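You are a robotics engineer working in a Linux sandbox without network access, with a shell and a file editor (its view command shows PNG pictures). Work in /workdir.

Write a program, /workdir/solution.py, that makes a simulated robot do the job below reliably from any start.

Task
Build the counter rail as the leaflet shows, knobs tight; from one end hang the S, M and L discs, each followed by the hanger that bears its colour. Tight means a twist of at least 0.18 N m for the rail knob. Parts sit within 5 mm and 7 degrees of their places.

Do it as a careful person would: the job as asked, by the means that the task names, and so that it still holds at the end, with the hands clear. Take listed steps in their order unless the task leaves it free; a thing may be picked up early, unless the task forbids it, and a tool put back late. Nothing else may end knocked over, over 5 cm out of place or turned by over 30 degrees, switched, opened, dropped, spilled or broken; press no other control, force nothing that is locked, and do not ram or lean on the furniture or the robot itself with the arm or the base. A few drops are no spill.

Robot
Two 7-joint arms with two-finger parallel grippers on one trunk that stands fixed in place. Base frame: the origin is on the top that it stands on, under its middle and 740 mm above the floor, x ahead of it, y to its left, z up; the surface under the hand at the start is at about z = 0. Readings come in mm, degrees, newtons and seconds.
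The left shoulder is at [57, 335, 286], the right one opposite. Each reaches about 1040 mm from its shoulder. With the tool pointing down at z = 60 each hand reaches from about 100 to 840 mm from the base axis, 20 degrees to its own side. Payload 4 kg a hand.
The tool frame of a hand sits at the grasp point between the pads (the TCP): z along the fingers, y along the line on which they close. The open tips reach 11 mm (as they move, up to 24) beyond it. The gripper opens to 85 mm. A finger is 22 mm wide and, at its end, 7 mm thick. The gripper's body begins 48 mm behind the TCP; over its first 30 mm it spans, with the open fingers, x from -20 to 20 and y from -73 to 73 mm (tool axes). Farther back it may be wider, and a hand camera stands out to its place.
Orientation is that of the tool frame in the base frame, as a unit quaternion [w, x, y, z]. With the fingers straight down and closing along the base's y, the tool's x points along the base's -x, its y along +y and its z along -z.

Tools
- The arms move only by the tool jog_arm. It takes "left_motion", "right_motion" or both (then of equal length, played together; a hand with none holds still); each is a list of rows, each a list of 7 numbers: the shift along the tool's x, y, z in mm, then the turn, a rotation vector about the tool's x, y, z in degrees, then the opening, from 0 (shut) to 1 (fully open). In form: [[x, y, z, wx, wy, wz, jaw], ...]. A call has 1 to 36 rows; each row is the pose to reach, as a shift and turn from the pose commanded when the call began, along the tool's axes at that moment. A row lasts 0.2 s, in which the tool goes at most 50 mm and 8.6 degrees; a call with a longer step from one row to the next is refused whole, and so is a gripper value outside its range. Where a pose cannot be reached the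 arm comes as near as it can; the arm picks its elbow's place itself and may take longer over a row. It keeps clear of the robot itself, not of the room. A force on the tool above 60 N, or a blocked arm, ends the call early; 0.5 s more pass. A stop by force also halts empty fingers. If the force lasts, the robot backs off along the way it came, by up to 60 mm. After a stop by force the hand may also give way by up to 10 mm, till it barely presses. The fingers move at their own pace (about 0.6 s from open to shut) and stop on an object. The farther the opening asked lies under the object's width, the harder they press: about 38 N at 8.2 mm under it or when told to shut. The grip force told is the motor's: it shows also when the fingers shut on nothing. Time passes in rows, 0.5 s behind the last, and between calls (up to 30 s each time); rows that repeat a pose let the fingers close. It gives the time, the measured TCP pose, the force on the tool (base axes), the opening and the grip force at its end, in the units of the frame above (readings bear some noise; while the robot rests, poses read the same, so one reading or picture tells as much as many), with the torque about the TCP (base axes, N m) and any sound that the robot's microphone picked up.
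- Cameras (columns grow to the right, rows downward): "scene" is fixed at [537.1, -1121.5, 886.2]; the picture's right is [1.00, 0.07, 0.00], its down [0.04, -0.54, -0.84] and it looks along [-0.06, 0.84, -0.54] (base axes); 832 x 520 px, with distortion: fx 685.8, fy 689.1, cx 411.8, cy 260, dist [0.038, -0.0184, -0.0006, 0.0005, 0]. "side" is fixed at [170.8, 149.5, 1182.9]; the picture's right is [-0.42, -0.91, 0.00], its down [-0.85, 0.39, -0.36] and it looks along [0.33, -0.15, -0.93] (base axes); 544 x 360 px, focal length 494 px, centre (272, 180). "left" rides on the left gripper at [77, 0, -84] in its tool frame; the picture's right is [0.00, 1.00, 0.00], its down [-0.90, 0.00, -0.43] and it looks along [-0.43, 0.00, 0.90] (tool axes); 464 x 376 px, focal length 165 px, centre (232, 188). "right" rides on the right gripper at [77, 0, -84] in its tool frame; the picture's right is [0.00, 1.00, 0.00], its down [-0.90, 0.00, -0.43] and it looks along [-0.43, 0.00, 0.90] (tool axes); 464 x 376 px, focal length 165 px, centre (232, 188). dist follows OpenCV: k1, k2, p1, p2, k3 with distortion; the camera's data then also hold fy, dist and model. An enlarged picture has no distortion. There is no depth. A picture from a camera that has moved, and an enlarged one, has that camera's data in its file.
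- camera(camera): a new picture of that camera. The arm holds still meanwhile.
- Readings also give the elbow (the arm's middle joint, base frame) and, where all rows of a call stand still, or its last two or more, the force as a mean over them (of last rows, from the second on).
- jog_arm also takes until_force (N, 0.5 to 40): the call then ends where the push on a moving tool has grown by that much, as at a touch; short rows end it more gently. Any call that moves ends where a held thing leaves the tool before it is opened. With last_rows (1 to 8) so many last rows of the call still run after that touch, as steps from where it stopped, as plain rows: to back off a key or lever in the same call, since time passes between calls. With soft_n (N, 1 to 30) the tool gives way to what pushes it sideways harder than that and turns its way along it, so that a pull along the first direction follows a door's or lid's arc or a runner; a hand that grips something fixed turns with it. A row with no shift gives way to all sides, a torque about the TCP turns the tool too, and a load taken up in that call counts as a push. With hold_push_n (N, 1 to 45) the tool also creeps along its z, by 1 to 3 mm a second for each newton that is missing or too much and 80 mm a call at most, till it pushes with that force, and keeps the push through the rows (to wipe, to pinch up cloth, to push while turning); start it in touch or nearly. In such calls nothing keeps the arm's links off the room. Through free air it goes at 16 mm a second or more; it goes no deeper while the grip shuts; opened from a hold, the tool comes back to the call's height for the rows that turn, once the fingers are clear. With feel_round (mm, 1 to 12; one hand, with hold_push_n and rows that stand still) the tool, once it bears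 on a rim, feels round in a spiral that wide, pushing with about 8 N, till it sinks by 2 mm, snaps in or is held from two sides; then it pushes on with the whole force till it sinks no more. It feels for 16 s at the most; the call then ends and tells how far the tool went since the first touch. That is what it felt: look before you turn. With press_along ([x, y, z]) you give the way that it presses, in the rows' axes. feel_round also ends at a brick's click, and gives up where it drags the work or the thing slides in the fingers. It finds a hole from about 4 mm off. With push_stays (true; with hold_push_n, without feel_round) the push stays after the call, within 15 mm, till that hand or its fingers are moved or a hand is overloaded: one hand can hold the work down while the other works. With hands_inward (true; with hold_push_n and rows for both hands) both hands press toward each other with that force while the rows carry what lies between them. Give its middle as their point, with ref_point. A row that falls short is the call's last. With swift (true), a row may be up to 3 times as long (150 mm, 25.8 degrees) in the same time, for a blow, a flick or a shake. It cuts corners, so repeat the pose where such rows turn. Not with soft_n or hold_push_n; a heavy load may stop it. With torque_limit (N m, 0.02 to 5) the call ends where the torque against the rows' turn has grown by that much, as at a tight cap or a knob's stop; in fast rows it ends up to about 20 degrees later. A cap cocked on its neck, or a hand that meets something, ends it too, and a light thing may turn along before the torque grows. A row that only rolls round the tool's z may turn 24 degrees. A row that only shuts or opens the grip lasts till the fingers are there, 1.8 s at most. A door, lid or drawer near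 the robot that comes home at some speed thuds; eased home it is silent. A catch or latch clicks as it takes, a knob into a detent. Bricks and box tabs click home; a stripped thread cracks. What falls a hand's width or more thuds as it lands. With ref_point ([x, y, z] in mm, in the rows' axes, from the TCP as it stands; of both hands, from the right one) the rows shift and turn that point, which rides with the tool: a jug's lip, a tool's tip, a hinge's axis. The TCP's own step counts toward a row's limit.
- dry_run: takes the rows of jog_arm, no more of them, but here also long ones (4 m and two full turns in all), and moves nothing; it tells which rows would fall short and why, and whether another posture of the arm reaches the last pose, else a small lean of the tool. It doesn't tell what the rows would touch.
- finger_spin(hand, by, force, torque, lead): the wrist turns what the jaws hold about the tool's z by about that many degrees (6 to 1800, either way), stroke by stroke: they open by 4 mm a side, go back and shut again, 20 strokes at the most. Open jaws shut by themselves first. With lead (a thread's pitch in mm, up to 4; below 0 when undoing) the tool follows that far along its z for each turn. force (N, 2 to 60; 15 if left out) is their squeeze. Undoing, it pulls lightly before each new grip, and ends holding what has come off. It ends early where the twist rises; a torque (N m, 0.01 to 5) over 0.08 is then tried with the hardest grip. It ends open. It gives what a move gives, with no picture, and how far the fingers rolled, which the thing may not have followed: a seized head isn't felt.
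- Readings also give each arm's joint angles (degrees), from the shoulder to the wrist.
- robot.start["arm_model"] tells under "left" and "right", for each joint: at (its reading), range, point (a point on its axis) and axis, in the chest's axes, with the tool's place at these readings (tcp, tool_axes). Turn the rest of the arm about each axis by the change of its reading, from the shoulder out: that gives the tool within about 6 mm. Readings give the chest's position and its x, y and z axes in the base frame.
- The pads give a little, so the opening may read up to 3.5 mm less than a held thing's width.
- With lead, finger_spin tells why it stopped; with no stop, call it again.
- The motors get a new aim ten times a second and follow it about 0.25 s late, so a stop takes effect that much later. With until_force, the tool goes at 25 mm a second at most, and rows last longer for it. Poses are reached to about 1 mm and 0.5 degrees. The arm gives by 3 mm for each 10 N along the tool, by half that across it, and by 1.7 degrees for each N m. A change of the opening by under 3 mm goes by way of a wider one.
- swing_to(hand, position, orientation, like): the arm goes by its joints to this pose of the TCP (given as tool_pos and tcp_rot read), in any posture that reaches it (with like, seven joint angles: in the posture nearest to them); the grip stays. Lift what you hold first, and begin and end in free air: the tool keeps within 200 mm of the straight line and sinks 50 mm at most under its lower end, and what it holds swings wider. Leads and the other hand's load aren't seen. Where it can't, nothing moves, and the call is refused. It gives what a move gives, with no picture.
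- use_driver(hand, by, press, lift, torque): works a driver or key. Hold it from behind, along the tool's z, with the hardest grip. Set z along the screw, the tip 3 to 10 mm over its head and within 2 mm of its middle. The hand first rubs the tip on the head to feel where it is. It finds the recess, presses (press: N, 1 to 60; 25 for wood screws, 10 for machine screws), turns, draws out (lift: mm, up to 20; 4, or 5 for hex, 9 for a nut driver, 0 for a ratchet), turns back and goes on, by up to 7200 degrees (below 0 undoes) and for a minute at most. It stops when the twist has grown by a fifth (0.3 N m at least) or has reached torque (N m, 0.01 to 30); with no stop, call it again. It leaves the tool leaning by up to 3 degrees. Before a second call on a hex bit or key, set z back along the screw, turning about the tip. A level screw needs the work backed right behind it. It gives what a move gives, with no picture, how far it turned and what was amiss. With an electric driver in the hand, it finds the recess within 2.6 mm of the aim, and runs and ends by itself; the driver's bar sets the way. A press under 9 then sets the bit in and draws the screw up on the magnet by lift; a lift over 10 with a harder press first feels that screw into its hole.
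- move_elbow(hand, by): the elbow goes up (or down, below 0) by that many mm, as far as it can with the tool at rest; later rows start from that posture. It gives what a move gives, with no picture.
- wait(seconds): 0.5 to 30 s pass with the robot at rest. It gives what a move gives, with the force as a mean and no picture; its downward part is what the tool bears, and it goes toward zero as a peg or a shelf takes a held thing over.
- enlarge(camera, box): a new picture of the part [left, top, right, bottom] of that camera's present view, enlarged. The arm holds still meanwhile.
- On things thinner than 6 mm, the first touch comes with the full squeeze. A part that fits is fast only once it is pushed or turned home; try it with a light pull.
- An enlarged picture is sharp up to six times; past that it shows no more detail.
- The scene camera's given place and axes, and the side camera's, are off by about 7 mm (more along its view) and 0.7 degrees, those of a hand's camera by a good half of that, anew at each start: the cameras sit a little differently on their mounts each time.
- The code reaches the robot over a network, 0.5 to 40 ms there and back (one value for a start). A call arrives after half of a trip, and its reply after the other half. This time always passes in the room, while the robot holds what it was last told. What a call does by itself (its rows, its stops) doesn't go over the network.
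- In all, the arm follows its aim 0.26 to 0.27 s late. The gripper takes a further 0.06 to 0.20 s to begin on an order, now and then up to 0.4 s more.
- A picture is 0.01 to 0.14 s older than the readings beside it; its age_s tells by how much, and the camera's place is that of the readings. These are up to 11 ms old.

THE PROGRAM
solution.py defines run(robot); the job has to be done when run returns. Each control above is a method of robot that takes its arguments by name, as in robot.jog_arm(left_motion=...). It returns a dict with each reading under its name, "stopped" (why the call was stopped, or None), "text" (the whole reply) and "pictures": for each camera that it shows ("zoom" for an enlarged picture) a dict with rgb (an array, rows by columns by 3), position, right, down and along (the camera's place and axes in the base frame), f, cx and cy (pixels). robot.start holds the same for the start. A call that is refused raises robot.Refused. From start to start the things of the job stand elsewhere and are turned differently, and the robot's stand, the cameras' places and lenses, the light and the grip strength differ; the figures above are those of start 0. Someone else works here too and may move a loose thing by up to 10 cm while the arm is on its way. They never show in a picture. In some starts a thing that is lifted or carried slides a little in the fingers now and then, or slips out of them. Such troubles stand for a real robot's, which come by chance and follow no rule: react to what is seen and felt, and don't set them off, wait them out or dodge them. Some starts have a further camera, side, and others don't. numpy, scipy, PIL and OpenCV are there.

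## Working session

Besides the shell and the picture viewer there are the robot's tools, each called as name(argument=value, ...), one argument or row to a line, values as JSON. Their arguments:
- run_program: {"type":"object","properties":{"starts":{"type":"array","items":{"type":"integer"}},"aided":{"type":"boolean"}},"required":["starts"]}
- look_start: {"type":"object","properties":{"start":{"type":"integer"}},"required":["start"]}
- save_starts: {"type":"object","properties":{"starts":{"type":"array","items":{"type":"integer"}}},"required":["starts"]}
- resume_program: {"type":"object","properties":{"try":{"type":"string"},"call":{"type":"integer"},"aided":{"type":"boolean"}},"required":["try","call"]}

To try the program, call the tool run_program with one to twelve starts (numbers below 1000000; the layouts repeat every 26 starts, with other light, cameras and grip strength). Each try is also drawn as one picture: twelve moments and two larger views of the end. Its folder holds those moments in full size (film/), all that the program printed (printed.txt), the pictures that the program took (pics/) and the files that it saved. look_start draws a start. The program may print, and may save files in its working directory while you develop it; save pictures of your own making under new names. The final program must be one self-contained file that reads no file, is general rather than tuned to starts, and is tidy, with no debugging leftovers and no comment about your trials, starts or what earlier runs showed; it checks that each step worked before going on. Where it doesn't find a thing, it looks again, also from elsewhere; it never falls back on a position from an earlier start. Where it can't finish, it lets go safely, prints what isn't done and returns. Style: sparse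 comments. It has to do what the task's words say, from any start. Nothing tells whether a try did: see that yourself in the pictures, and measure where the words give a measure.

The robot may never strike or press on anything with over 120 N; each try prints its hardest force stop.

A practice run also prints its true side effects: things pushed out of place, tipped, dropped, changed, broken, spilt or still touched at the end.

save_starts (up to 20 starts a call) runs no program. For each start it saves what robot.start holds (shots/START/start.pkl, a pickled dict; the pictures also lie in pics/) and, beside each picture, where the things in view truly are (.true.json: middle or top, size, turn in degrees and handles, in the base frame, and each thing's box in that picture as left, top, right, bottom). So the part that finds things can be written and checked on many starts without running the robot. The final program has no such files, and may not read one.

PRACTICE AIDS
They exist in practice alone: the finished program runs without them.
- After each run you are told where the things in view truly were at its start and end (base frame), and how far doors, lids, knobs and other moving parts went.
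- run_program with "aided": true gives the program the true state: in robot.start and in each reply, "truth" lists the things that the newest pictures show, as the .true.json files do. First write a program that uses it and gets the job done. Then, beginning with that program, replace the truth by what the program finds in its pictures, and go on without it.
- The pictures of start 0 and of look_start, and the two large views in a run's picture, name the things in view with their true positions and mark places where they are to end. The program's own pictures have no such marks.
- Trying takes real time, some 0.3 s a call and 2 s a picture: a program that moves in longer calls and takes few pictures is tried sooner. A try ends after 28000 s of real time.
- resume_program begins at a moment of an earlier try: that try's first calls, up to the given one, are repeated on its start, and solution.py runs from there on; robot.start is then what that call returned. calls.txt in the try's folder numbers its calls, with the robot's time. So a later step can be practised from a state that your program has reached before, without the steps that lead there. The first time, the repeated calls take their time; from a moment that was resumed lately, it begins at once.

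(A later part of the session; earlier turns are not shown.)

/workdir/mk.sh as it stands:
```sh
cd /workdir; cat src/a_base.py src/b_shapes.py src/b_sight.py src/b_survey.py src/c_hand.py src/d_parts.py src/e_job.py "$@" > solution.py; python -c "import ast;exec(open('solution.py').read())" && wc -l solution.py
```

```bash
cd /workdir; cat dev/trace.py dev/drop2.py dev/cfg.py dev/mock.py dev/rp.sh dev/rep.sh dev/ed.py; ls runs | tail -30
```

```text
import pickle, traceback, time
np.set_printoptions(suppress=True, precision=1, linewidth=220)
LOG, JOB, PICS = [], [], open('pics.bin', 'wb')
_init, _view, _run = Job.__init__, View.__init__, run
def __init(self, robot): _init(self, robot); JOB.append(self)
def __view(self, picture, hands, owner=None):
    _view(self, picture, hands, owner); self.n = len(LOG)
    at = PICS.tell(); pickle.dump(picture['rgb'], PICS); PICS.flush()
    LOG.append(dict(at=at, pic={k: v for k, v in picture.items() if k != 'rgb'}, hand=owner and owner.name, tools={h.name: (h.pose(), float(h.read('gripper_width'))) for h in hands}, t=hands[0].readings['t'], truth=hands[0].readings.get('truth')))
Job.__init__, View.__init__ = __init, __view
NOTES = []
def note(what, part, *rest):
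    job = JOB[0]; out = []
    for r in rest:
        if isinstance(r, np.ndarray) and r.shape == (4, 4): out.append(between(np.eye(4), inv(job.foot) @ r))
        elif isinstance(r, list): out.append(f'pics {r[0].n}-{r[-1].n}' if r else 'no pics')
        elif isinstance(r, (float, np.floating)): out.append(f'{r:.2f}')
        else: out.append(r)
    NOTES.append((what, getattr(part, 'name', None), [[v.n for v in r] if isinstance(r, list) else r for r in rest], len(LOG)))
    print(f"{job.readings['t']:6.0f} {what:7s}", getattr(part, 'name', part), *out)
STATES = []
def state(job):
    return dict(t=job.readings['t'], foot=job.foot, fixtures=job.fixtures, tight=[p.name for p in job.tight],
                parts=[(p.name, p.station, p.pose, p.held, p.hand and p.hand.name, None) for p in job.parts],
                hands=[{k: getattr(h, k) for k in ('aim', 'jaw', 'mount', 'holds', 'balance', 'posture')} for h in job.hands])
_advance = Job.advance
_call = Hand.call
def __call(self, control, **a):
    if control == 'move_elbow': print(f"{self.readings['t']:6.0f} elbow", self.name, self.read('joint angles').round(), end=' ')
    r = _call(self, control, **a)
    if control == 'move_elbow': print(self.read('joint angles').round())
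    if 'out of reach' in r['text'] and control != 'move_elbow' or 'blocked' in r['text']: print(f"{self.readings['t']:6.0f} SHORT", self.name, between(np.eye(4), inv(JOB[0].foot if JOB[0].foot is not None else np.eye(4)) @ self.pose()).round(), self.read('joint angles').round())
    return r
Hand.call = __call
def __advance(self, part):
    STATES.append(pickle.loads(pickle.dumps(state(self)))); return _advance(self, part)
Job.advance = __advance
def run(robot):
    try: _run(robot)
    except Exception: print(traceback.format_exc())
    finally:
        job = JOB[0]
        pickle.dump(dict(log=LOG, notes=NOTES, states=STATES, foot=job.foot, mounts={h.name: (h.mount, h.balance) for h in job.hands}), open('log.pkl', 'wb'))
        print('RSS', __import__('resource').getrusage(0).ru_maxrss // 1024, 'CPU', int(time.process_time()))
        print('END', job.readings['t'], [p.name for p in job.parts if not job.in_place(p)], '\n' * 2500)

import random
ARM = {'rows': None, 'todo': None}
_play = Hand.play
def __play(self, poses, **options):
    if ARM['rows'] is not None and self.holds:
        if ARM['rows'] < len(poses):
            n, ARM['rows'] = ARM['rows'], None
            if n > 12: _play(self, poses[:n - 12], **options); poses, n = poses[n - 12:], 12
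            rows = [[*between(np.eye(4), inv(self.aim) @ T).tolist(), (0 if k < n else (self.holds + 6) / 85)] for k, T in enumerate((poses + poses[-1:] * 4)[:n + 4])]
            self.call('jog_arm', **{f'{self.name}_motion': rows}); self.aim = poses[:n + 4][-1]
            print(f"{self.readings['t']:6.0f} FORCED DROP at", between(np.eye(4), inv(JOB[0].foot) @ poses[n])[:3])
            poses = poses[n + 4:][:10] or [self.aim]; poses = poses + poses[-1:] * (5 - len(poses))
        else:
            ARM['rows'] -= len(poses)
    return _play(self, poses, **options)
Hand.play = __play
_go = Job.go
def __go(self, hand, goal, jaw=None):
    part = next((p for p in self.parts if p.hand is hand), None)
    if ARM['todo'] is None and self.hangers:
        ARM['rng'] = random.Random(str(self.left.posture) + str(self.right.posture) + SALT); ARM['todo'] = [self.parts[k] for k in WHICH(ARM['rng'])]
    if part and part in ARM['todo'] and (part not in self.knobs or goal[2, 3] > 150):
        ARM['todo'].remove(part); ARM['rows'] = ARM['rng'].randint(0, 75 if part in self.hangers else 45)
    try: _go(self, hand, goal, jaw)
    finally:
        if ARM['rows'] is not None and self.hangers and part: ARM['rows'] = ARM['rng'].randint(0, 40) if part in self.hangers else 0; hand.rest()
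Job.go = __go
def tighten(self, knob): self.tight.add(knob)
Job.tighten = tighten; Knob.seated = 234.5; Knob.play = 3
_in_place, _adv2, COUNT = Job.in_place, Job.advance, collections.Counter()
def in_place(self, part): return (part in SKIPPED or self.parts.index(part) > LAST and bool(self.hangers) and IN_BUILD()) or _in_place(self, part)
def IN_BUILD():
    import sys
    f = sys._getframe(2)
    return f.f_code.co_name == 'build' or f.f_back.f_code.co_name == 'build' and f.f_code.co_name == '<genexpr>'
SKIPPED = set()
Job.in_place = in_place
def adv(self, part):
    COUNT[part] += 1
    if COUNT[part] > 12:
        print('GAVE UP', part.name)
        if part in (*self.discs, *self.hangers, *self.knobs) and not part.hand:
            for p in self.lost() + [part]:
                SKIPPED.add(p); p.pose = shift(z=-900) if p.pose is None else p.pose
            return
        raise RuntimeError
    _adv2(self, part)
Job.advance = adv
_res = Job.resurvey
def res(self, stands=LEFT_STANDS):
    if stands is LEFT_STANDS:
        n = len(LOG)
        try: _res(self)
        finally:
            seen = {}
            for e in LOG[n:]:
                for t in e['truth'] or []: seen[t['name'], tuple(np.round(np.array(t['centre']) / 15))] = t
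            for t in seen.values():
                if any(k in t['name'] for k in ('knob', 'disc', 'upright', 'bar', 'hanger')) and not (t['tilt'] < 5 and any(p.pose is not None and norm((p.pose[:3, 3] - t['centre'])[:2]) < 6 for p in self.parts)):
                    note('TRUTH', None, t['name'], apply(inv(self.foot), t['centre']), 'yaw', wrap(t['yaw'] - 45.), 'tilt', t['tilt'], n)
Job.resurvey = res

SALT, LAST = 'c', 10
def WHICH(rng): return rng.sample([5, 6, 7], 2) + rng.sample([8, 9, 10], 2)
exec(open('/workdir/dev/off2.py').read())
import random
NOTES=[]
def note(w,p,*r): NOTES.append((w,p.name if p else None,r))
class Rob:
    class Refused(Exception): pass
    def __init__(s):
        s.start={'chest position':[0,0,286],'t':0,'pictures':{n:{'rgb':np.ones((376,464,3))} for n in('left','right')}}
        for n,y in(('left',500),('right',-200)): s.start.update({f'{n}_tool_pos':[420,y,340],f'{n}_tcp_rot':[0,0,1,0],f'{n}_joint angles':[0]*7,f'{n}_gripper_width':85,f'{n}_force':[0,0,0]})
WARN=[]
def setpose(h,T):
    h.readings[f'{h.name}_tool_pos']=T[:3,3]; h.readings[f'{h.name}_tcp_rot']=np.roll(Rotation.from_matrix(T[:3,:3]).as_quat(),1)
    tw,b,r=h.wrist_angles(T); old=-h.side*h.read('joint angles')[6]; r=old+wrap(r-old) if getattr(h,'init',0) else r; h.init=1
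    h.readings[f'{h.name}_joint angles']=[0,10,0,0,0,50]+[-h.side*r]
    h.readings[f'{h.name}_elbow']=h.forearm(T)[0]
    L=norm(apply(T,[0,0,-WRIST])-h.shoulder)
    if abs(r)>178 or b>120 or b<10 or tw>150 or L>715: WARN.append((h.name,int(tw),int(b),int(r),int(L)))
def play(h,poses,**o):
    for T in poses: setpose(h,T); h.aim=T; h.readings['t']+=.2
    if h.jaw: h.readings[f'{h.name}_gripper_width']=h.jaw
    return False
def grip(h,w): h.jaw=0.; h.holds=w; h.readings[f'{h.name}_gripper_width']=w
Hand.play=play; Hand.grip=grip; Hand.swing=lambda h,g,like=None: play(h,[g])
Job.spot=lambda s,p,*a,**k:0
def feel(s,p): p.pose=p.hand.pose()@p.held
Job.feel=feel; Job.tighten=lambda s,k:s.tight.add(k)
def lower(s,p,seat): s.left.move(seat@inv(p.held))
Job.lower=lower
def inspect(s,p,T): p.pose=T if p not in s.knobs or NOTES[-1][0]=='drag' else placed(np.eye(4),T[:3,3]) if angle(T[:3,2],UP)<28 else placed(aligned(UP,unit(T[:3,2]*[1,1,0])),[*T[:2,3],25])
Job.inspect=inspect
_go=Job.go
def go(s,h,g,jaw=None):
    n=len(WARN); a=h.aim; _go(s,h,g,jaw)
    if len(WARN)>n: WARN[n:]=[(w,'from',between(down(0),a).round().tolist(),'to',between(down(0),g).round().tolist()) for w in WARN[n:]]
Job.go=go
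_rel=Job.release
def release(s,p,room=14):
    h=p.hand; lo=apply(h.aim@p.held,p.shape.points)[:,2].min()
    if lo<BOARD: h.move(shift(z=BOARD-lo)@h.aim)
    _rel(s,p,room)
Job.release=release
def make(near,upto):
    j=Job(Rob()); F=j.foot=(shift(452.6,-.2) if near else shift(487.8,35.1))@turn(z=45)
    for d,x in zip(j.discs,NOTCHES[::2]): d.station=x
    j.hangers=[Hanger(d.colour,s,x) for d,s,x in zip(j.discs,(107,122,137),NOTCHES[1::2])]
    for p,xy in zip(j.parts,[(280,80),(370,80),(0,-130),(280,-125),(370,-125),(385,-20),(275,-20),(330,-20),(-334,-20),(-389,-20),(-279,-20)]): p.pose=F@shift(*xy,p.stowed)
    j.fixtures=np.vstack([apply(F,np.vstack([FOOT_BLOCK,LEAFLET]))]+[apply(p.pose,p.holder) for p in j.parts])
    for p in j.parts[:upto]:
        p.pose=F@shift(p.station,0,p.seated)
        if p in j.knobs: j.tight.add(p)
    for h,T in((j.left,LEFT_STANDS[-1]),(j.right,POSTS['right'])): h.aim=h.drawn_in(F@T); setpose(h,h.aim)
    return j
def rest(j,p,rng):
    room=j.room(j.left,p,True)
    while 1:
        R={Upright:lambda:turn(y=90)@turn(z=90*rng.randrange(4)),Bar:lambda:turn(x=rng.choice([90,180,270])),Knob:lambda:turn(x=rng.choice([90,120,153,180])),
           Disc:lambda:turn(y=rng.choice([90,-90])),Hanger:lambda:turn(y=rng.choice([90,-90]))}[type(p)]()
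        yaw=rng.uniform(0,360) if p is not j.bar else rng.gauss(0,6)
        T=j.foot@shift(rng.uniform(-400,400) if p in j.hangers else rng.uniform(-260,420),rng.uniform(-190,130))@turn(z=yaw)@R
        P=apply(T,p.shape.points); T[2,3]+=(room.ground(P)-P[:,2]).max(); P=apply(T,p.shape.points); L=apply(inv(j.foot),P)
        g=room.ground(P)
        if not room.near(P,1.5) and L[:,1].max()<140 and L[:,1].min()>-215 and (g==g.max()).mean()>.5: return T
def drive(j,p):
    for _ in range(9):
        if j.in_place(p): return 'ok'
        if p.pose is None:
            T=[r[0] for w,n,r in NOTES if w=='put'][-1]; p.pose=placed(np.eye(4),T[:3,3]) if angle(T[:3,2],UP)<28 else placed(aligned(UP,unit(T[:3,2]*[1,1,0])),[*T[:2,3],25])
        try: j.advance(p)
        except Trouble as t: return str(t)
    return 'loop'
def story(): return ' '.join({'choose':lambda r:f'{r[0][0]}{r[2]:.0f}/{angle(r[1][:3,2],-UP):.0f}','offer':lambda r:'>','drag':lambda r:f'DRAG{norm(r[2]):.0f}','put':lambda r:f'put{r[1]:.0f}/{r[2]}'}[w](r) for w,n,r in NOTES if w in('choose','offer','put','drag'))
if __name__=='__main__':
    if sys.argv[1]=='nom':
        for near in(0,1):
            j=make(near,0)
            for p in j.parts:
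                NOTES.clear(); WARN.clear(); t=time.time(); t0=j.readings['t']; r=drive(j,p); print(near,p.name,r,story(),f'{time.time()-t:.1f}s',int(j.readings['t']-t0),WARN[:1])
    else:
        for k in eval(sys.argv[1]):
            for seed in range(int(sys.argv[2]),int(sys.argv[3])):
                rng=random.Random(seed*20+k); j=make(seed%3==0,k); p=j.parts[k]; p.pose=T=rest(j,p,rng)
                NOTES.clear(); WARN.clear(); t=time.time(); r=drive(j,p)
                print(k,seed,p.name,j and apply(inv(j.foot),apply(T,p.shape.points.mean(0))).round(),r,story(),f'{time.time()-t:.0f}s',WARN[len(WARN)//2:][:1] or '')
awk -v b=${2:-0} -v c=${3:-99999} '$1+0>0{t=$1} t>=b&&t<=c' runs/$1/printed.txt | grep -v -E '^$|^ +[0-9]+ (still|seek|letters|spin'"${4}"')' | sed -E 's/ +/ /g; s/(-?[0-9]+)\.[0-9]? /\1 /g; s/the part slipped in the fingers/slip/; s/\[ /[/g; s/ pics.*//' | cut -c1-110 | uniq
for d in runs/$1_start*; do echo "== $d"; grep -v '^$' $d/printed.txt | grep -v -E '^ +[0-9]+ (spot|feel|lower|seek|spin|letters|still'"$2"')|^The rail|^Not done|^RSS|^ +(File|try|stage|~|self|if )|^Traceback|^TypeE|^RuntimeE|: the part slipped' | sed -E 's/ +/ /g; s/(-?[0-9]+)\.[0-9]? /\1 /g; s/(first|second) (upright|knob)/\2/; s/the part slipped in the fingers/slip/' | cut -c1-${3:-125}; done
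def sub(f,a,b):
    f='/workdir/src/'+f+'.py' if '/' not in f else f
    s=open(f).read(); assert s.count(a)==1,(f,a,s.count(a)); open(f,'w').write(s.replace(a,b))
034_start24
034_start29
034_start30
034_start33
034_start34
034_start35
034_start36
034_start37
034_start38
034_start46
035_start10
035_start29
035_start3
035_start36
035_start4
035_start5
035_start6
035_start7
035_start8
035_start9
036_start10
036_start29
036_start3
036_start36
036_start4
036_start5
036_start6
036_start7
036_start8
036_start9
```

View /workdir/start0/pics/000_scene.png

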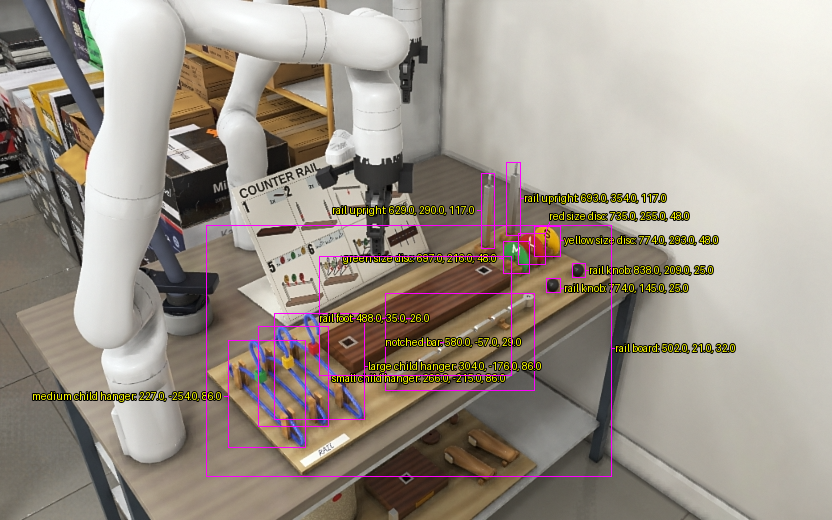

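```bash
cd /workdir; ls runs | sed 's/_start.*//' | uniq -c | tr '\n' ' '; echo; for d in runs/0[12]*_start* runs/03[0-4]*_start*; do if ! grep -q FORCED $d/printed.txt 2>/dev/null; then n=$(grep -c 'slipped\|not seen in the hand' $d/printed.txt); e=$(grep '^END' $d/printed.txt | cut -c1-60); echo "$d $e :: $(grep 'slipped\|not seen in the hand' $d/printed.txt | sed 's/: the part slipped in the fingers//' | tr '\n' ';' | cut -c1-150)"; fi; done | grep END
```

```text
      1 002       1 004       1 005       1 006       1 007       1 008       1 009       1 010       1 011       1 012       1 013       1 014       1 015       1 016       1 017       6 018       1 019       6 020       3 021       1 022       1 023      12 024      10 025       1 026       1 027       6 028       2 029      10 030       1 031       1 032       1 033      10 034      10 035      10 036 
runs/021_start11 END 907.9 ['green hanger', 'red hanger']  :: 
runs/021_start2 END 1043.1 ['red hanger']  :: 
runs/021_start8 END 958.1 []  :: 
runs/024_start12 END 345.7 ['second upright', 'bar', 'first knob', 'second kn :: second upright;
runs/024_start13 END 300.8 ['bar', 'first knob', 'second knob', 'yellow disc' :: bar;
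runs/024_start14 END 291.7 ['second upright', 'bar', 'first knob', 'second kn :: 
runs/024_start15 END 1033.5 []  :: 
runs/024_start17 END 1011.2 []  :: 
runs/024_start18 END 1036.0 []  :: 
runs/024_start19 END 1014.5 []  :: 
runs/024_start20 END 919.5 ['green hanger', 'red hanger']  :: 
runs/024_start21 END 1031.2 []  :: 
runs/028_start11 END 1313.8 []  :: 
runs/028_start12 END 1244.1 []  :: yellow hanger;
runs/028_start13 END 1135.1 []  :: 
runs/028_start14 END 1098.7 []  :: 
runs/028_start20 END 1079.1 []  :: 
runs/028_start23 END 1217.9 []  :: green hanger;
runs/034_start24 END 1090.2 []  :: 
runs/034_start29 END 1611.5 ['second knob', 'yellow disc', 'green disc', 'red :: second knob;
runs/034_start30 END 1056.4 []  :: 
runs/034_start33 END 1277.8 []  :: second knob;
runs/034_start34 END 1133.4 []  :: 
runs/034_start35 END 1097.8 []  :: 
runs/034_start36 END 671.1 ['first upright', 'second upright', 'bar', 'first  :: 
runs/034_start37 END 1063.5 []  :: 
runs/034_start38 END 1080.6 []  :: 
runs/034_start46 END 1427.4 []  :: yellow disc;red disc;red hanger;grep: runs/010_start0/printed.txt: No such file or directory
grep: runs/010_start0/printed.txt: No such file or directory
grep: runs/010_start0/printed.txt: No such file or directory
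grep: runs/011_start0/printed.txt: No such file or directory
grep: runs/011_start0/printed.txt: No such file or directory
grep: runs/011_start0/printed.txt: No such file or directory
grep: runs/012_start0/printed.txt: No such file or directory
grep: runs/012_start0/printed.txt: No such file or directory
grep: runs/012_start0/printed.txt: No such file or directory
grep: runs/013_start0/printed.txt: No such file or directory
grep: runs/013_start0/printed.txt: No such file or directory
grep: runs/013_start0/printed.txt: No such file or directory
grep: runs/014_start0/printed.txt: No such file or directory
grep: runs/014_start0/printed.txt: No such file or directory
grep: runs/014_start0/printed.txt: No such file or directory
grep: runs/015_start0/printed.txt: No such file or directory
grep: runs/015_start0/printed.txt: No such file or directory
grep: runs/015_start0/printed.txt: No such file or directory
```

```bash
cd /workdir; export OMP_NUM_THREADS=1 OPENBLAS_NUM_THREADS=1; cat dev/off2.py; sh mk.sh; python dev/mock.py nom
```

```text
import pickle, sys, time
sys.path.insert(0,'/workdir/dev')
from mont import montage,label
for _f in ('a_base','b_shapes','b_sight','b_survey','c_hand','d_parts','e_job'): exec(compile(open(f'/workdir/src/{_f}.py').read(),_f,'exec'))
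np.set_printoptions(suppress=True,precision=1,linewidth=220)
class Fake:
    def __init__(s,name): s.name=name; s.mount=np.eye(4); s.balance=np.ones(3); s.T=shift(0,0,3000); s.w=85.
    def pose(s): return s.T
    def read(s,k): return s.T[:3,3] if k=='tool_pos' else s.w
class Log:
        d=pickle.load(open(f'/workdir/runs/{path}/log.pkl','rb')); s.path,s.states=path,d.get('states'); s.log,s.notes,s.F=d['log'],d['notes'],d['foot']
        s.H={n:Fake(n) for n in('left','right')}
        for n,h in s.H.items(): h.mount,h.balance=d['mounts'][n]
    def __getitem__(s,i):
        e=s.log[i]
        for n,h in s.H.items(): h.T,h.w=e['tools'][n]
        pic=dict(e['pic'])
        if 'at' in e:
            f=open(f'/workdir/runs/{s.path}/pics.bin','rb'); f.seek(e['at']); pic['rgb']=pickle.load(f)
        return View(pic,list(s.H.values()),s.H.get(e['hand']))
    def loc(s,T): return between(np.eye(4),inv(s.F)@T)
    def truth(s,i,name): return [(apply(inv(s.F),t['centre']).round(1),t['yaw'],t['tilt']) for t in s.log[i]['truth'] or [] if name in t['name']]
SH={'upright':UPRIGHT,'bar':BAR,'knob':KNOB,**{c+' disc':disc_shape(c) for c in('yellow','green','red')},**{c+' hanger':hanger_shape(c,w) for c,w in(('yellow',107),('green',122),('red',137))}}
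def shape_of(name): return SH.get(name) or SH[name.split()[-1]]
def draw(view,items,text='',reach=0.8):
    im=np.clip(view.rgb(),0,255).astype(np.uint8).copy()
    for shape,pose in items:
        r=view.match(shape,pose,reach)
        for (u,v),q in zip(view.project(r[:,:3]),r):
            good=q[8]*np.exp(-(q[6]/(0.45+0.8*q[7]))**2)>.4
            cv2.circle(im,(int(u*16-8),int(v*16-8)),16,(0,255,255) if good else (255,0,255),-1,cv2.LINE_AA,4)
    return label(im,text)
def note(*a): pass
1599 solution.py
0 first upright ok l16/0 0.2s 17 []
0 second upright ok l16/0 0.2s 15 []
0 bar ok l8/0 0.2s 15 []
0 first knob ok l28/8 put8/68 l28/0 1.2s 29 []
0 second knob ok l28/16 put16/68 l28/0 1.2s 34 []
0 yellow disc ok l4/6 0.4s 23 []
0 green disc ok l4/0 0.2s 18 []
0 red disc ok l4/0 0.2s 17 []
0 yellow hanger ok l6/26 0.5s 25 []
0 green hanger ok l6/26 0.5s 26 []
0 red hanger ok l6/26 0.4s 26 []
1 first upright ok l16/0 0.2s 17 []
1 second upright ok l16/0 0.2s 15 []
1 bar ok l8/0 0.2s 15 []
1 first knob ok l28/8 put8/68 l28/0 1.3s 27 []
1 second knob ok l28/16 put16/68 l28/0 1.2s 31 []
1 yellow disc ok l4/0 0.4s 23 []
1 green disc ok l4/0 0.2s 18 []
1 red disc ok l4/0 0.2s 17 []
1 yellow hanger ok l6/26 0.4s 25 []
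1 green hanger ok l6/26 0.5s 26 []
1 red hanger ok l6/26 0.5s 26 []
```

```bash
cd /workdir; cat dev/slips.py; grep -v '^$' runs/034_start46/printed.txt | awk '$1+0>0{t=$1} t>=640' | grep -v -E ' (still|letters|spin)' | sed -E 's/ +/ /g' | cut -c1-130 | head -90; sed -n 1,5p runs/034_start46/calls.txt | cut -c1-250
```

```text
exec(open('/workdir/dev/off2.py').read())
import glob,os
for d in sorted(glob.glob('/workdir/runs/'+sys.argv[1]+'/log.pkl')):
    G=Log(d.split('/')[-2]); last={}; out=[]
    for w,n,r,k in G.notes:
        if w in('spot','feel') and r[0] is not None and r[2]:
            held=inv(G.log[r[2][0]]['tools']['left'][0])@r[0]
            if w=='feel' and n in last:
                e=between(last[n],held)
                if norm(e[:3])>(4.5 if 'hanger' in n else 3) or (norm(e[3:])>4 and 'knob' not in n): out.append((n,int(G.log[r[2][0]]['t']),e.round().tolist()))
            last[n]=held
    print(G.path,out,[l.strip() for l in open(d.replace('log.pkl','printed.txt')) if 'slipped' in l or 'not where' in l])
 737 spot second knob [189.8 -0.2 228.3 0.4 -1.9 118.6] 0.77 pics 145-146
 737 choose yellow disc left [ 385.3 -19.8 80.1 -127. 127. -0.7] 4 0.00
 742 spot yellow disc [385.3 -19.6 47. -0.6 -0. 179.8] 0.56 pics 147-148
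 746 spot yellow disc [385.5 -19.4 47. -0.8 -0. 179.6] 0.53 pics 149-149
 752 feel yellow disc [385.4 -20.2 97.8 -0.6 -0.5 179.5] 0.67 pics 150-151 -0.60 3.90
yellow disc: the part slipped in the fingers
 811 guess yellow disc [-125.1 -104.5 48.1 -0.8 0.2 0.4] 0.64
 858 inspect yellow disc [-124.9 -104.6 47.7 -0.2 0. 0.4] 0.61 pics 176-179
 858 choose yellow disc left [-124.9 -104.5 81.2 127.6 -126.7 0.3] 4 0.00
 862 spot yellow disc [-124.7 -104.4 47.3 0.1 -0.4 0.3] 0.73 pics 180-181
 867 spot yellow disc [-124.9 -104.4 47.3 0.1 -0.3 0.5] 0.60 pics 182-182
 872 feel yellow disc [-125.3 -105.8 85.2 -0.1 -0.5 0.3] 0.66 pics 183-184 0.10 3.90
 881 feel yellow disc [-124.7 -0.4 261.9 0.7 0.1 -0.5] 0.63 pics 185-186 -0.80 3.90
 890 lower yellow disc [-124.7 -0.4 202. 0.3 -0.1 0. ] 0 -0.03
 894 spot yellow disc [-124.8 -0. 201.6 0.8 -0.4 -0.1] 0.68 pics 187-188
 894 choose green disc left [ 275. -19.9 81. -127.1 127.4 -0.2] 4 0.00
 904 spot green disc [275.8 -19.5 46.9 0.1 -0.6 -0.4] 0.58 pics 189-190
 908 spot green disc [276.5 -19.4 46.9 0.1 -1. -1.3] 0.46 pics 191-191
 914 feel green disc [275.9 -18.9 96.7 0.5 -0.7 -1. ] 0.68 pics 192-193 0.60 4.20
 928 feel green disc [-25. -1.4 257.4 -0.4 0. 0.2] 0.63 pics 194-195 -0.80 4.20
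 936 lower green disc [-24.8 -0.8 202.1 0. 0.1 0.2] 0 0.07
 941 spot green disc [-25. -0.7 201.7 -0.1 -0.3 0.4] 0.66 pics 196-197
 941 choose red disc left [ 329.8 -19.9 81. 126.7 -126.6 -1.2] 4 0.00
 948 spot red disc [330.4 -19.6 46.9 -0.4 -0. 179.8] 0.66 pics 198-199
 952 spot red disc [330.7 -19.4 47. -0.7 -0. 179.3] 0.52 pics 200-200
 958 feel red disc [330.3 -19.8 97.7 -0.5 -0.8 179.2] 0.67 pics 201-202 -0.10 4.00
red disc: the part slipped in the fingers
 1017 guess red disc [ 76.2 -109. 47.8 -1. -0.1 0.6] 0.59
 1062 inspect red disc [ 76.3 -109. 47.7 -0.4 0.1 0.3] 0.61 pics 227-230
 1062 choose red disc left [ 76.3 -108.7 81.1 127.3 -126.8 0.3] 4 0.00
 1066 spot red disc [ 76.7 -108.6 47.1 -0.2 -0.6 -0.1] 0.71 pics 231-232
 1070 spot red disc [ 77.3 -108.3 47.1 -0.2 -0.9 -0.9] 0.44 pics 233-233
 1076 feel red disc [ 76.9 -109.3 97.1 -0.3 -0.9 -0.8] 0.65 pics 234-235 0.00 3.80
 1084 feel red disc [ 74.5 -1. 262.2 0.3 0.2 -0. ] 0.65 pics 236-237 -0.20 3.80
 1092 lower red disc [ 75.3 -1.1 206.5 0.2 0. -0. ] 0 4.54
 1096 spot red disc [ 75.2 -0.6 201.5 0.3 -0.6 0.2] 0.68 pics 238-239
 1096 choose yellow hanger left [-333.8 9.1 155.4 112.8 -112.5 25.3] 6 0.00
 1102 spot yellow hanger [-332.5 -20. 139.7 -0.4 1.1 -0. ] 0.62 pics 240-243
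 1107 spot yellow hanger [-332.9 -20. 139.7 -0.4 1. 0. ] 0.76 pics 244-245
 1114 feel yellow hanger [-332.5 -19.2 209.7 -0.4 1.1 0. ] 0.68 pics 246-249 -0.20 5.90
 1125 feel yellow hanger [-80.1 -7.6 398.3 0.5 0. -0.1] 0.73 pics 250-253 -0.40 5.90
 1136 feel yellow hanger [-75.3 18.7 273.8 34.9 -0.2 -0. ] 0.65 pics 254-257 -0.70 5.90
 1149 lower yellow hanger [-75.2 -0.8 192. 0.3 -0.1 -0. ] 0 0.59
 1154 spot yellow hanger [-75. -0.1 191.3 2.1 -0. 0.1] 0.71 pics 258-261
 1154 choose green hanger left [-388.8 9.1 155.3 112.8 -112.5 25.3] 6 0.00
 1160 spot green hanger [-387.7 -20.2 138.8 0. 1.1 0. ] 0.70 pics 262-265
 1167 spot green hanger [-388.1 -20.1 138.7 0. 0.9 0. ] 0.79 pics 266-267
 1174 feel green hanger [-377.3 -20.5 208.6 1. 1.8 -0.1] 0.70 pics 268-271 -0.60 6.20
 1186 feel green hanger [ 35.6 -3.4 399.8 -1.2 -0.3 0. ] 0.74 pics 272-275 0.10 6.20
 1198 feel green hanger [ 25.3 19. 274.5 34.9 0.1 -0.1] 0.65 pics 276-279 -0.40 6.20
 1212 lower green hanger [ 25.8 -0.8 191.3 0.1 0.2 -0.1] 0 -0.11
 1216 spot green hanger [ 25.5 -0.3 191.3 2.2 -0. -0. ] 0.71 pics 280-283
 1216 choose red hanger left [-279. 9.2 155.1 112.8 -112.5 25.5] 6 0.00
 1223 spot red hanger [-277.9 -20.1 139.2 -0.1 1. 0. ] 0.69 pics 284-287
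 1229 spot red hanger [-278.1 -20. 139.2 -0.1 0.9 0. ] 0.79 pics 288-289
red hanger: the part slipped in the fingers
 1285 guess red hanger [-281.5 3.2 138.7 -0.1 -0.5 0.2] 0.68
 1338 SHORT left [-335. 62. 161. -50. 161. -9.] [94. 42. 19. 75. -1. 70. 22.]
 1338 inspect red hanger [-281.3 3. 138.5 0. -0.5 0.2] 0.70 pics 314-319
 1338 choose red hanger left [-281.5 32.1 154.8 113.1 -113. 26.6] 6 0.00
 1346 spot red hanger [-281.4 3.3 138.9 -0.1 -0.6 0.2] 0.74 pics 320-323
 1352 spot red hanger [-281.5 3.4 138.9 -0.1 -0.7 0.2] 0.81 pics 324-325
 1359 feel red hanger [-281.5 3.4 208.9 -0.1 -0.6 0.2] 0.77 pics 326-329 -0.50 6.10
 1371 feel red hanger [127.9 38.6 399. 0.3 0.1 0. ] 0.73 pics 330-333 0.20 6.10
 1383 feel red hanger [125.3 18. 273.8 35.1 -0. 0.2] 0.65 pics 334-337 0.10 6.10
 1397 lower red hanger [124.8 -1.6 191.2 0.1 0.2 -0.1] 0 -0.25
 1401 spot red hanger [124.8 -0.6 191.3 3. 0. -0. ] 0.68 pics 338-341
 1420 elbow left [ 80. 26. 75. 93. -42. 65. -53.] [ 65. 18. 47. 93. -26. 57. -66.]
The rail is built and hung.
RSS 350 CPU 256
END 1427.4 [] 
1 1.4 s jog_arm
2 2.1 s jog_arm
3 9.2 s jog_arm
4 12.3 s jog_arm
5 13.3 s jog_arm
```

```bash
cd /workdir; for s in 10 29 3 36 4 5 6 7 8 9; do echo "== $s"; sh dev/rp.sh 036_start$s 400 99999 '|spot|feel|lower|guess|elbow|SHORT' | grep -i -E 'disc|FORCED' | head -24; done
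```

```text
== 10
 516 choose yellow disc left [384 -16 80 123 -124 6.8] 4 6.00
 549 FORCED DROP at [-124 3 294.7]
yellow disc: slip
 648 inspect yellow disc [-117 163 39 11 -37 171.5] 0.16
 648 TRUTH None yellow size disc [-116 162 40.8] yaw -3.00 tilt 27 186
 648 TRUTH None yellow size disc [-97 145 11.8] yaw -90.00 tilt 86 186
 758 inspect yellow disc [-97 145 11 0 86 -23.5] 0.68
 758 TRUTH None yellow size disc [-97 145 11.8] yaw -90.00 tilt 86 214
yellow disc: the yellow disc cannot be reached
GAVE UP yellow disc
 758 choose green disc left [274 -23 80 -123 124 5.9] 4 6.00
 809 FORCED DROP at [275 30 130.5]
green disc: slip
 910 inspect green disc [275 23 47 0 -0 -0.2] 0.58
 910 TRUTH None yellow size disc [-97 145 11.8] yaw -90.00 tilt 86 247
 910 choose green disc left [275 23 81 -127 127 0 ] 4 0.00
 958 choose red disc left [329 -19 80 127 -127 -0 ] 4 0.00
 1111 FORCED DROP at [25 27 295.6]
 1211 TRUTH None yellow size disc [-97 145 11.8] yaw -90.00 tilt 86 333
 1267 FORCED DROP at [125 31 300.6]
 1380 TRUTH None yellow size disc [-97 145 11.8] yaw -90.00 tilt 86 383
 1544 inspect green disc [-18 -1 199 176 -0 -1.6] 0.00
 1568 inspect red disc [77 -0 201 0 -0 -0 ] 0.00
 1698 inspect green disc [4 -109 48 -57 18 -34 ] 0.07
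== 29
 434 TRUTH None yellow size disc [321 -391 -703.4] yaw -6.00 tilt 157 152
 535 inspect yellow disc [128 -267 46 2 -1 -173 ] 0.00
 535 TRUTH None yellow size disc [321 -391 -703.4] yaw -6.00 tilt 157 176
 586 TRUTH None yellow size disc [321 -391 -703.4] yaw -6.00 tilt 157 203
 685 inspect yellow disc [-106 341 48 178 -19 2.1] 0.05
 685 TRUTH None yellow size disc [321 -391 -703.4] yaw -6.00 tilt 157 227
 733 TRUTH None yellow size disc [321 -391 -703.4] yaw -6.00 tilt 157 254
 845 inspect yellow disc [109 -262 50 15 176 -2.8] 0.00
 845 TRUTH None yellow size disc [321 -391 -703.4] yaw -6.00 tilt 157 278
 954 inspect yellow disc [109 -261 48 23 177 -4.5] 0.00
 954 TRUTH None yellow size disc [321 -391 -703.4] yaw -6.00 tilt 157 306
 1009 TRUTH None yellow size disc [321 -391 -703.4] yaw -6.00 tilt 157 334
 1068 TRUTH None yellow size disc [321 -391 -703.4] yaw -6.00 tilt 157 358
 1129 TRUTH None yellow size disc [321 -391 -703.4] yaw -6.00 tilt 157 382
 1196 TRUTH None yellow size disc [321 -391 -703.4] yaw -6.00 tilt 157 406
GAVE UP yellow disc
 1196 choose green disc left [274 -23 80 -123 124 5.8] 4 6.00
green disc: slip
 1294 inspect yellow disc None 0 no
 1350 inspect green disc [-62 -254 47 8 2 -156.7] 0.00
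 1400 inspect green disc [-75 -287 50 -15 -1 -5.8] 0.01
 1400 TRUTH None yellow size disc [321 -391 -703.4] yaw -6.00 tilt 157 435
 1400 TRUTH None green size disc [256 -668 -702.4] yaw -5.00 tilt 10 435
 1400 TRUTH None green size disc [247 -777 -702.4] yaw -5.00 tilt 155 435
== 3
 467 choose yellow disc left [384 -19 81 -126 126 -0.5] 4 0.00
 513 choose green disc left [274 -23 81 -124 124 6.1] 4 6.00
 539 FORCED DROP at [274 66 203.1]
green disc: slip
 660 inspect green disc [-127 380 29 -20 -146 37.5] 0.00
 673 inspect green disc None 0 no
 673 TRUTH None green size disc [274 366 37.8] yaw 0.00 tilt 95 186
 673 TRUTH None green size disc [274 425 37.8] yaw 0.00 tilt 175 186
 673 TRUTH None green size disc [274 421 36.8] yaw 0.00 tilt 180 186
 810 inspect green disc [-92 373 33 -115 15 1.8] 0.04
 849 inspect green disc [274 422 37 0 -179 -0.2] 0.56
 849 TRUTH None green size disc [274 421 36.8] yaw 0.00 tilt 180 211
 849 choose green disc right [262 422 41 -164 -0 -73 ] 76 62.00
green disc: there is no clear way
 849 choose green disc right [262 422 41 -0 132 0.2] 76 62.00
green disc: there is no clear way
 849 choose green disc right [262 422 41 151 9 67.6] 76 67.00
green disc: there is no clear way
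 849 choose green disc right [262 422 41 -7 131 -17 ] 76 67.00
green disc: there is no clear way
 849 choose green disc right [262 421 36 143 11 86 ] 76 53.00
green disc: there is no clear way
 849 choose green disc right [262 422 36 -154 -0 -92.5] 76 48.00
green disc: right hand out of reach, approached as far as the arm can: row 9 (row 9: the arm would meet the ro
== 36
 427 FORCED DROP at [-39 95 190.3]
yellow disc: slip
 522 inspect yellow disc [-41 92 48 -0 -1 -0.1] 0.62
 522 choose yellow disc left [-42 96 81 124 -124 8.9] 4 6.00
 559 choose green disc left [274 -23 81 -123 124 5.7] 4 6.00
 584 FORCED DROP at [338 40 185.7]
green disc: slip
 670 inspect green disc [337 47 48 -0 0 176.8] 0.54
 670 choose green disc left [337 47 81 123 -130 0.5] 4 0.00
 720 choose red disc left [330 -19 81 126 -127 -0.3] 4 0.00
 788 FORCED DROP at [-267 13 430.9]
 1160 FORCED DROP at [125 85 368.3]
== 4
 874 choose yellow disc left [384 -19 81 -126 127 -0.6] 4 0.00
 924 choose green disc left [274 -23 81 -123 124 5.9] 4 6.00
 951 FORCED DROP at [240 24 369.9]
green disc: slip
 1049 inspect green disc [241 31 31 0 -60 0.6] 0.63
 1049 TRUTH None green size disc [241 32 30.9] yaw 0.00 tilt 60 311
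 1049 choose green disc left [245 31 38 -173 -1 46.2] 76 20.00
 1072 offer green disc left [-56 56 399 96 72 -118.9] [-71 41 399 -55 71 11.7]
 1093 choose green disc right [-70 42 399 -54 71 11.4] 76 51.40
 1124 offer green disc right [0 0 339 -83 105 3 ] [23 25 353 125 -53 -17.8]
 1129 choose green disc left [22 25 353 125 -53 -17.8] 4 30.00
 1178 choose red disc left [329 -19 81 126 -127 -0.5] 4 0.00
 1206 FORCED DROP at [74 -0 294.3]
red disc: slip
 1301 inspect red disc [75 0 202 -0 -0 0.2] 0.51
 1400 FORCED DROP at [34 29 415.7]
 1679 FORCED DROP at [-149 27 431.1]
 2207 inspect yellow disc [-131 5 194 7 169 -44.3] 0.06
 2240 inspect green disc [-31 5 199 -0 2 0.2] 0.06
 2270 inspect red disc [65 23 200 0 -0 -9.5] 0.52
 2392 inspect yellow disc [-134 57 199 -0 -0 -9.5] 0.50
 2421 inspect green disc [-34 40 199 -0 0 175.7] 0.49
 2534 TRUTH None yellow size disc [-132 55 199.9] yaw -3.00 tilt 6 606
 2534 choose yellow disc left [-135 57 232 -116 137 -0.7] 4 0.00
== 5
 401 FORCED DROP at [194 95 190.5]
yellow disc: slip
 505 inspect yellow disc [158 93 12 -4 -89 -4.3] 0.51
 505 TRUTH None yellow size disc [159 93 12.7] yaw 15.00 tilt 90 152
 505 choose yellow disc right [161 89 29 144 -92 17.6] 76 71.40
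yellow disc: there is no clear way
 513 choose yellow disc right [161 89 29 144 -92 17.6] 76 71.40
yellow disc: there is no clear way
 513 drag yellow disc left [159 94 38 -23 -178 0 ] [12 12 0 ]
 586 inspect yellow disc [158 93 12 -4 -90 -4.4] 0.53
 586 drag yellow disc left [159 94 39 -23 -178 0 ] [12 12 0 ]
 642 inspect yellow disc [158 93 13 -3 -90 -4.4] 0.49
 642 choose yellow disc right [159 92 29 136 -87 33.9] 76 79.40
 675 offer yellow disc right [-81 31 339 -137 -72 -41.5] [-54 52 325 -46 -100 87.3]
 690 choose yellow disc left [-55 51 322 89 -41 -44.3] 4 0.00
 718 offer yellow disc left [-25 -25 339 97 72 -118.3] [-70 -74 344 -101 -14 -79.7]
 728 choose yellow disc right [-62 -76 358 -120 -29 -51.6] 4 0.00
 756 offer yellow disc right [-81 31 339 -50 121 24 ] [-38 74 347 136 56 -64.4]
 767 choose yellow disc left [-37 76 347 136 56 -64.9] 4 34.50
 821 choose green disc left [274 -23 81 -123 124 6 ] 4 6.00
 851 FORCED DROP at [61 95 220.8]
green disc: slip
 936 inspect green disc [23 117 13 -109 30 108.9] 0.59
 936 TRUTH None green size disc [23 117 12.7] yaw 44.00 tilt 90 224
== 6
 407 FORCED DROP at [2 95 190.4]
yellow disc: slip
 512 inspect yellow disc [-30 110 13 -108 32 109.1] 0.56
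 512 TRUTH None yellow size disc [-30 110 12.7] yaw -23.00 tilt 90 152
 512 choose yellow disc right [-30 110 25 153 -93 -0.4] 76 41.40
 544 offer yellow disc right [-25 -25 339 -24 132 20.3] [-5 0 353 120 -58 -5.2]
 562 choose yellow disc left [-4 0 353 120 -57 -5.1] 4 0.00
 610 choose green disc left [274 -23 80 -123 124 5.9] 4 6.00
 661 choose red disc left [329 -20 81 126 -127 -0.8] 4 0.00
 689 FORCED DROP at [73 -100 295.7]
red disc: slip
 778 inspect red disc [72 -104 47 0 0 179.7] 0.63
 778 choose red disc left [72 -104 81 126 -127 0.3] 4 0.00
 842 FORCED DROP at [-115 19 431.6]
 3001 FORCED DROP at [124 22 274.9]
== 7
 851 choose yellow disc left [385 -16 79 124 -124 7.3] 4 6.00
 884 FORCED DROP at [-124 76 294.1]
yellow disc: slip
 991 inspect yellow disc [-163 169 8 69 -56 80.5] 0.68
 991 TRUTH None yellow size disc [-162 169 7.9] yaw 90.00 tilt 81 270
 991 choose yellow disc right [-163 176 23 86 104 -43.6] 76 73.40
yellow disc: right hand out of reach, approached as far as the arm can: row 1 (row 1: the arm would meet the o
 1003 choose yellow disc right [-162 176 23 100 92 -48.1] 76 78.40
yellow disc: right hand out of reach, approached as far as the arm can: row 9 (row 9: the arm would meet the r
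 1013 choose yellow disc right [-163 176 23 86 104 -43.6] 76 73.40
yellow disc: right hand out of reach, approached as far as the arm can: row 1 (row 1: the arm would meet the r
 1015 choose yellow disc right [-162 176 23 100 92 -48.1] 76 78.40
yellow disc: right hand out of reach, approached as far as the arm can: row 1 (row 1: joint 6 at its end (1 is
yellow disc: the yellow disc cannot be reached
GAVE UP yellow disc
 1027 choose green disc left [274 -23 81 -123 124 6 ] 4 6.00
 1088 FORCED DROP at [125 95 221.7]
green disc: slip
 1178 inspect green disc [86 130 -11 -123 -97 -69.1] 0.13
 1223 inspect green disc [82 94 51 74 -3 -28.5] 0.05
 1223 TRUTH None yellow size disc [-162 169 7.9] yaw 90.00 tilt 81 301
 1223 TRUTH None green size disc [84 99 12.9] yaw 20.00 tilt 90 301
 1321 inspect green disc [87 130 -11 -125 -95 -70.8] 0.12
 1366 inspect green disc [92 141 12 -145 0 -99.4] 0.09
== 8
 405 FORCED DROP at [364 95 190.6]
yellow disc: slip
 452 TRUTH None yellow size disc [203 712 -737.9] yaw 0.00 tilt 90 152
 508 TRUTH None yellow size disc [203 712 -737.9] yaw 0.00 tilt 90 176
 565 TRUTH None yellow size disc [203 712 -737.9] yaw 0.00 tilt 90 200
 664 inspect yellow disc [-322 39 42 23 -18 -63.1] 0.00
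 664 TRUTH None yellow size disc [203 712 -737.9] yaw 0.00 tilt 90 224
 749 inspect yellow disc [-315 -79 167 130 -28 -49.1] 0.01
 749 TRUTH None yellow size disc [203 712 -737.9] yaw 0.00 tilt 90 252
 803 TRUTH None yellow size disc [203 712 -737.9] yaw 0.00 tilt 90 280
 895 inspect yellow disc [-327 -83 169 99 -16 -65.5] 0.01
 895 TRUTH None yellow size disc [203 712 -737.9] yaw 0.00 tilt 90 304
 946 TRUTH None yellow size disc [203 712 -737.9] yaw 0.00 tilt 90 332
 1040 inspect yellow disc [-311 -66 156 33 -16 132.5] 0.01
 1040 TRUTH None yellow size disc [203 712 -737.9] yaw 0.00 tilt 90 356
 1094 TRUTH None yellow size disc [203 712 -737.9] yaw 0.00 tilt 90 384
 1212 inspect yellow disc [-322 39 42 23 -18 -63.2] 0.00
 1212 TRUTH None yellow size disc [203 712 -737.9] yaw 0.00 tilt 90 408
GAVE UP yellow disc
 1212 choose green disc left [274 -23 81 -123 123 5.8] 4 6.00
 1256 FORCED DROP at [-24 -3 294.3]
green disc: slip
 1310 inspect yellow disc None 0 no
 1360 inspect yellow disc [-351 -77 158 2 -57 59.2] 0.00
== 9
 713 choose yellow disc left [385 -16 80 124 -125 7.1] 4 6.00
 742 FORCED DROP at [-18 95 190.5]
yellow disc: slip
 842 inspect yellow disc [-56 114 12 -105 36 104.4] 0.62
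 842 TRUTH None yellow size disc [-56 114 12.8] yaw -32.00 tilt 90 212
 842 choose yellow disc right [-56 114 25 -148 101 -0.4] 76 41.40
 874 offer yellow disc right [-25 -25 339 -24 133 20.2] [-4 0 353 120 -58 -5.3]
 892 choose yellow disc left [-5 -0 352 120 -57 -5.2] 4 0.00
 942 choose green disc left [274 -23 81 -123 124 6 ] 4 6.00
 994 choose red disc left [329 -19 81 -126 127 -0.2] 4 0.00
 1014 FORCED DROP at [295 -55 146.3]
red disc: slip
 1086 inspect yellow disc [-123 -0 201 -0 -0 0.3] 0.44
 1128 inspect red disc [322 -48 35 30 82 28.2] 0.63
 1128 TRUTH None red size disc [323 -48 35.8] yaw 83.00 tilt 87 270
 1128 choose red disc right [318 -58 50 -138 56 -44.3] 76 89.40
 1156 offer red disc right [-25 -25 339 -126 -6 -55 ] [-0 7 342 121 -19 -45.7]
red disc: slip
 1262 inspect red disc [320 -29 38 120 -14 120.4] 0.67
 1262 TRUTH None red size disc [320 -30 38.8] yaw -41.00 tilt 90 306
 1262 choose red disc left [320 -29 47 -178 20 0.1] 76 20.00
 1283 offer red disc left [-25 -25 339 54 -71 11.7] [-36 -37 340 -54 71 11.9]
 1297 choose red disc right [-48 -31 326 -50 57 17.4] 76 54.00
 1330 offer red disc right [-81 31 399 -95 121 3.4] [-56 51 396 -55 -114 93 ]
```

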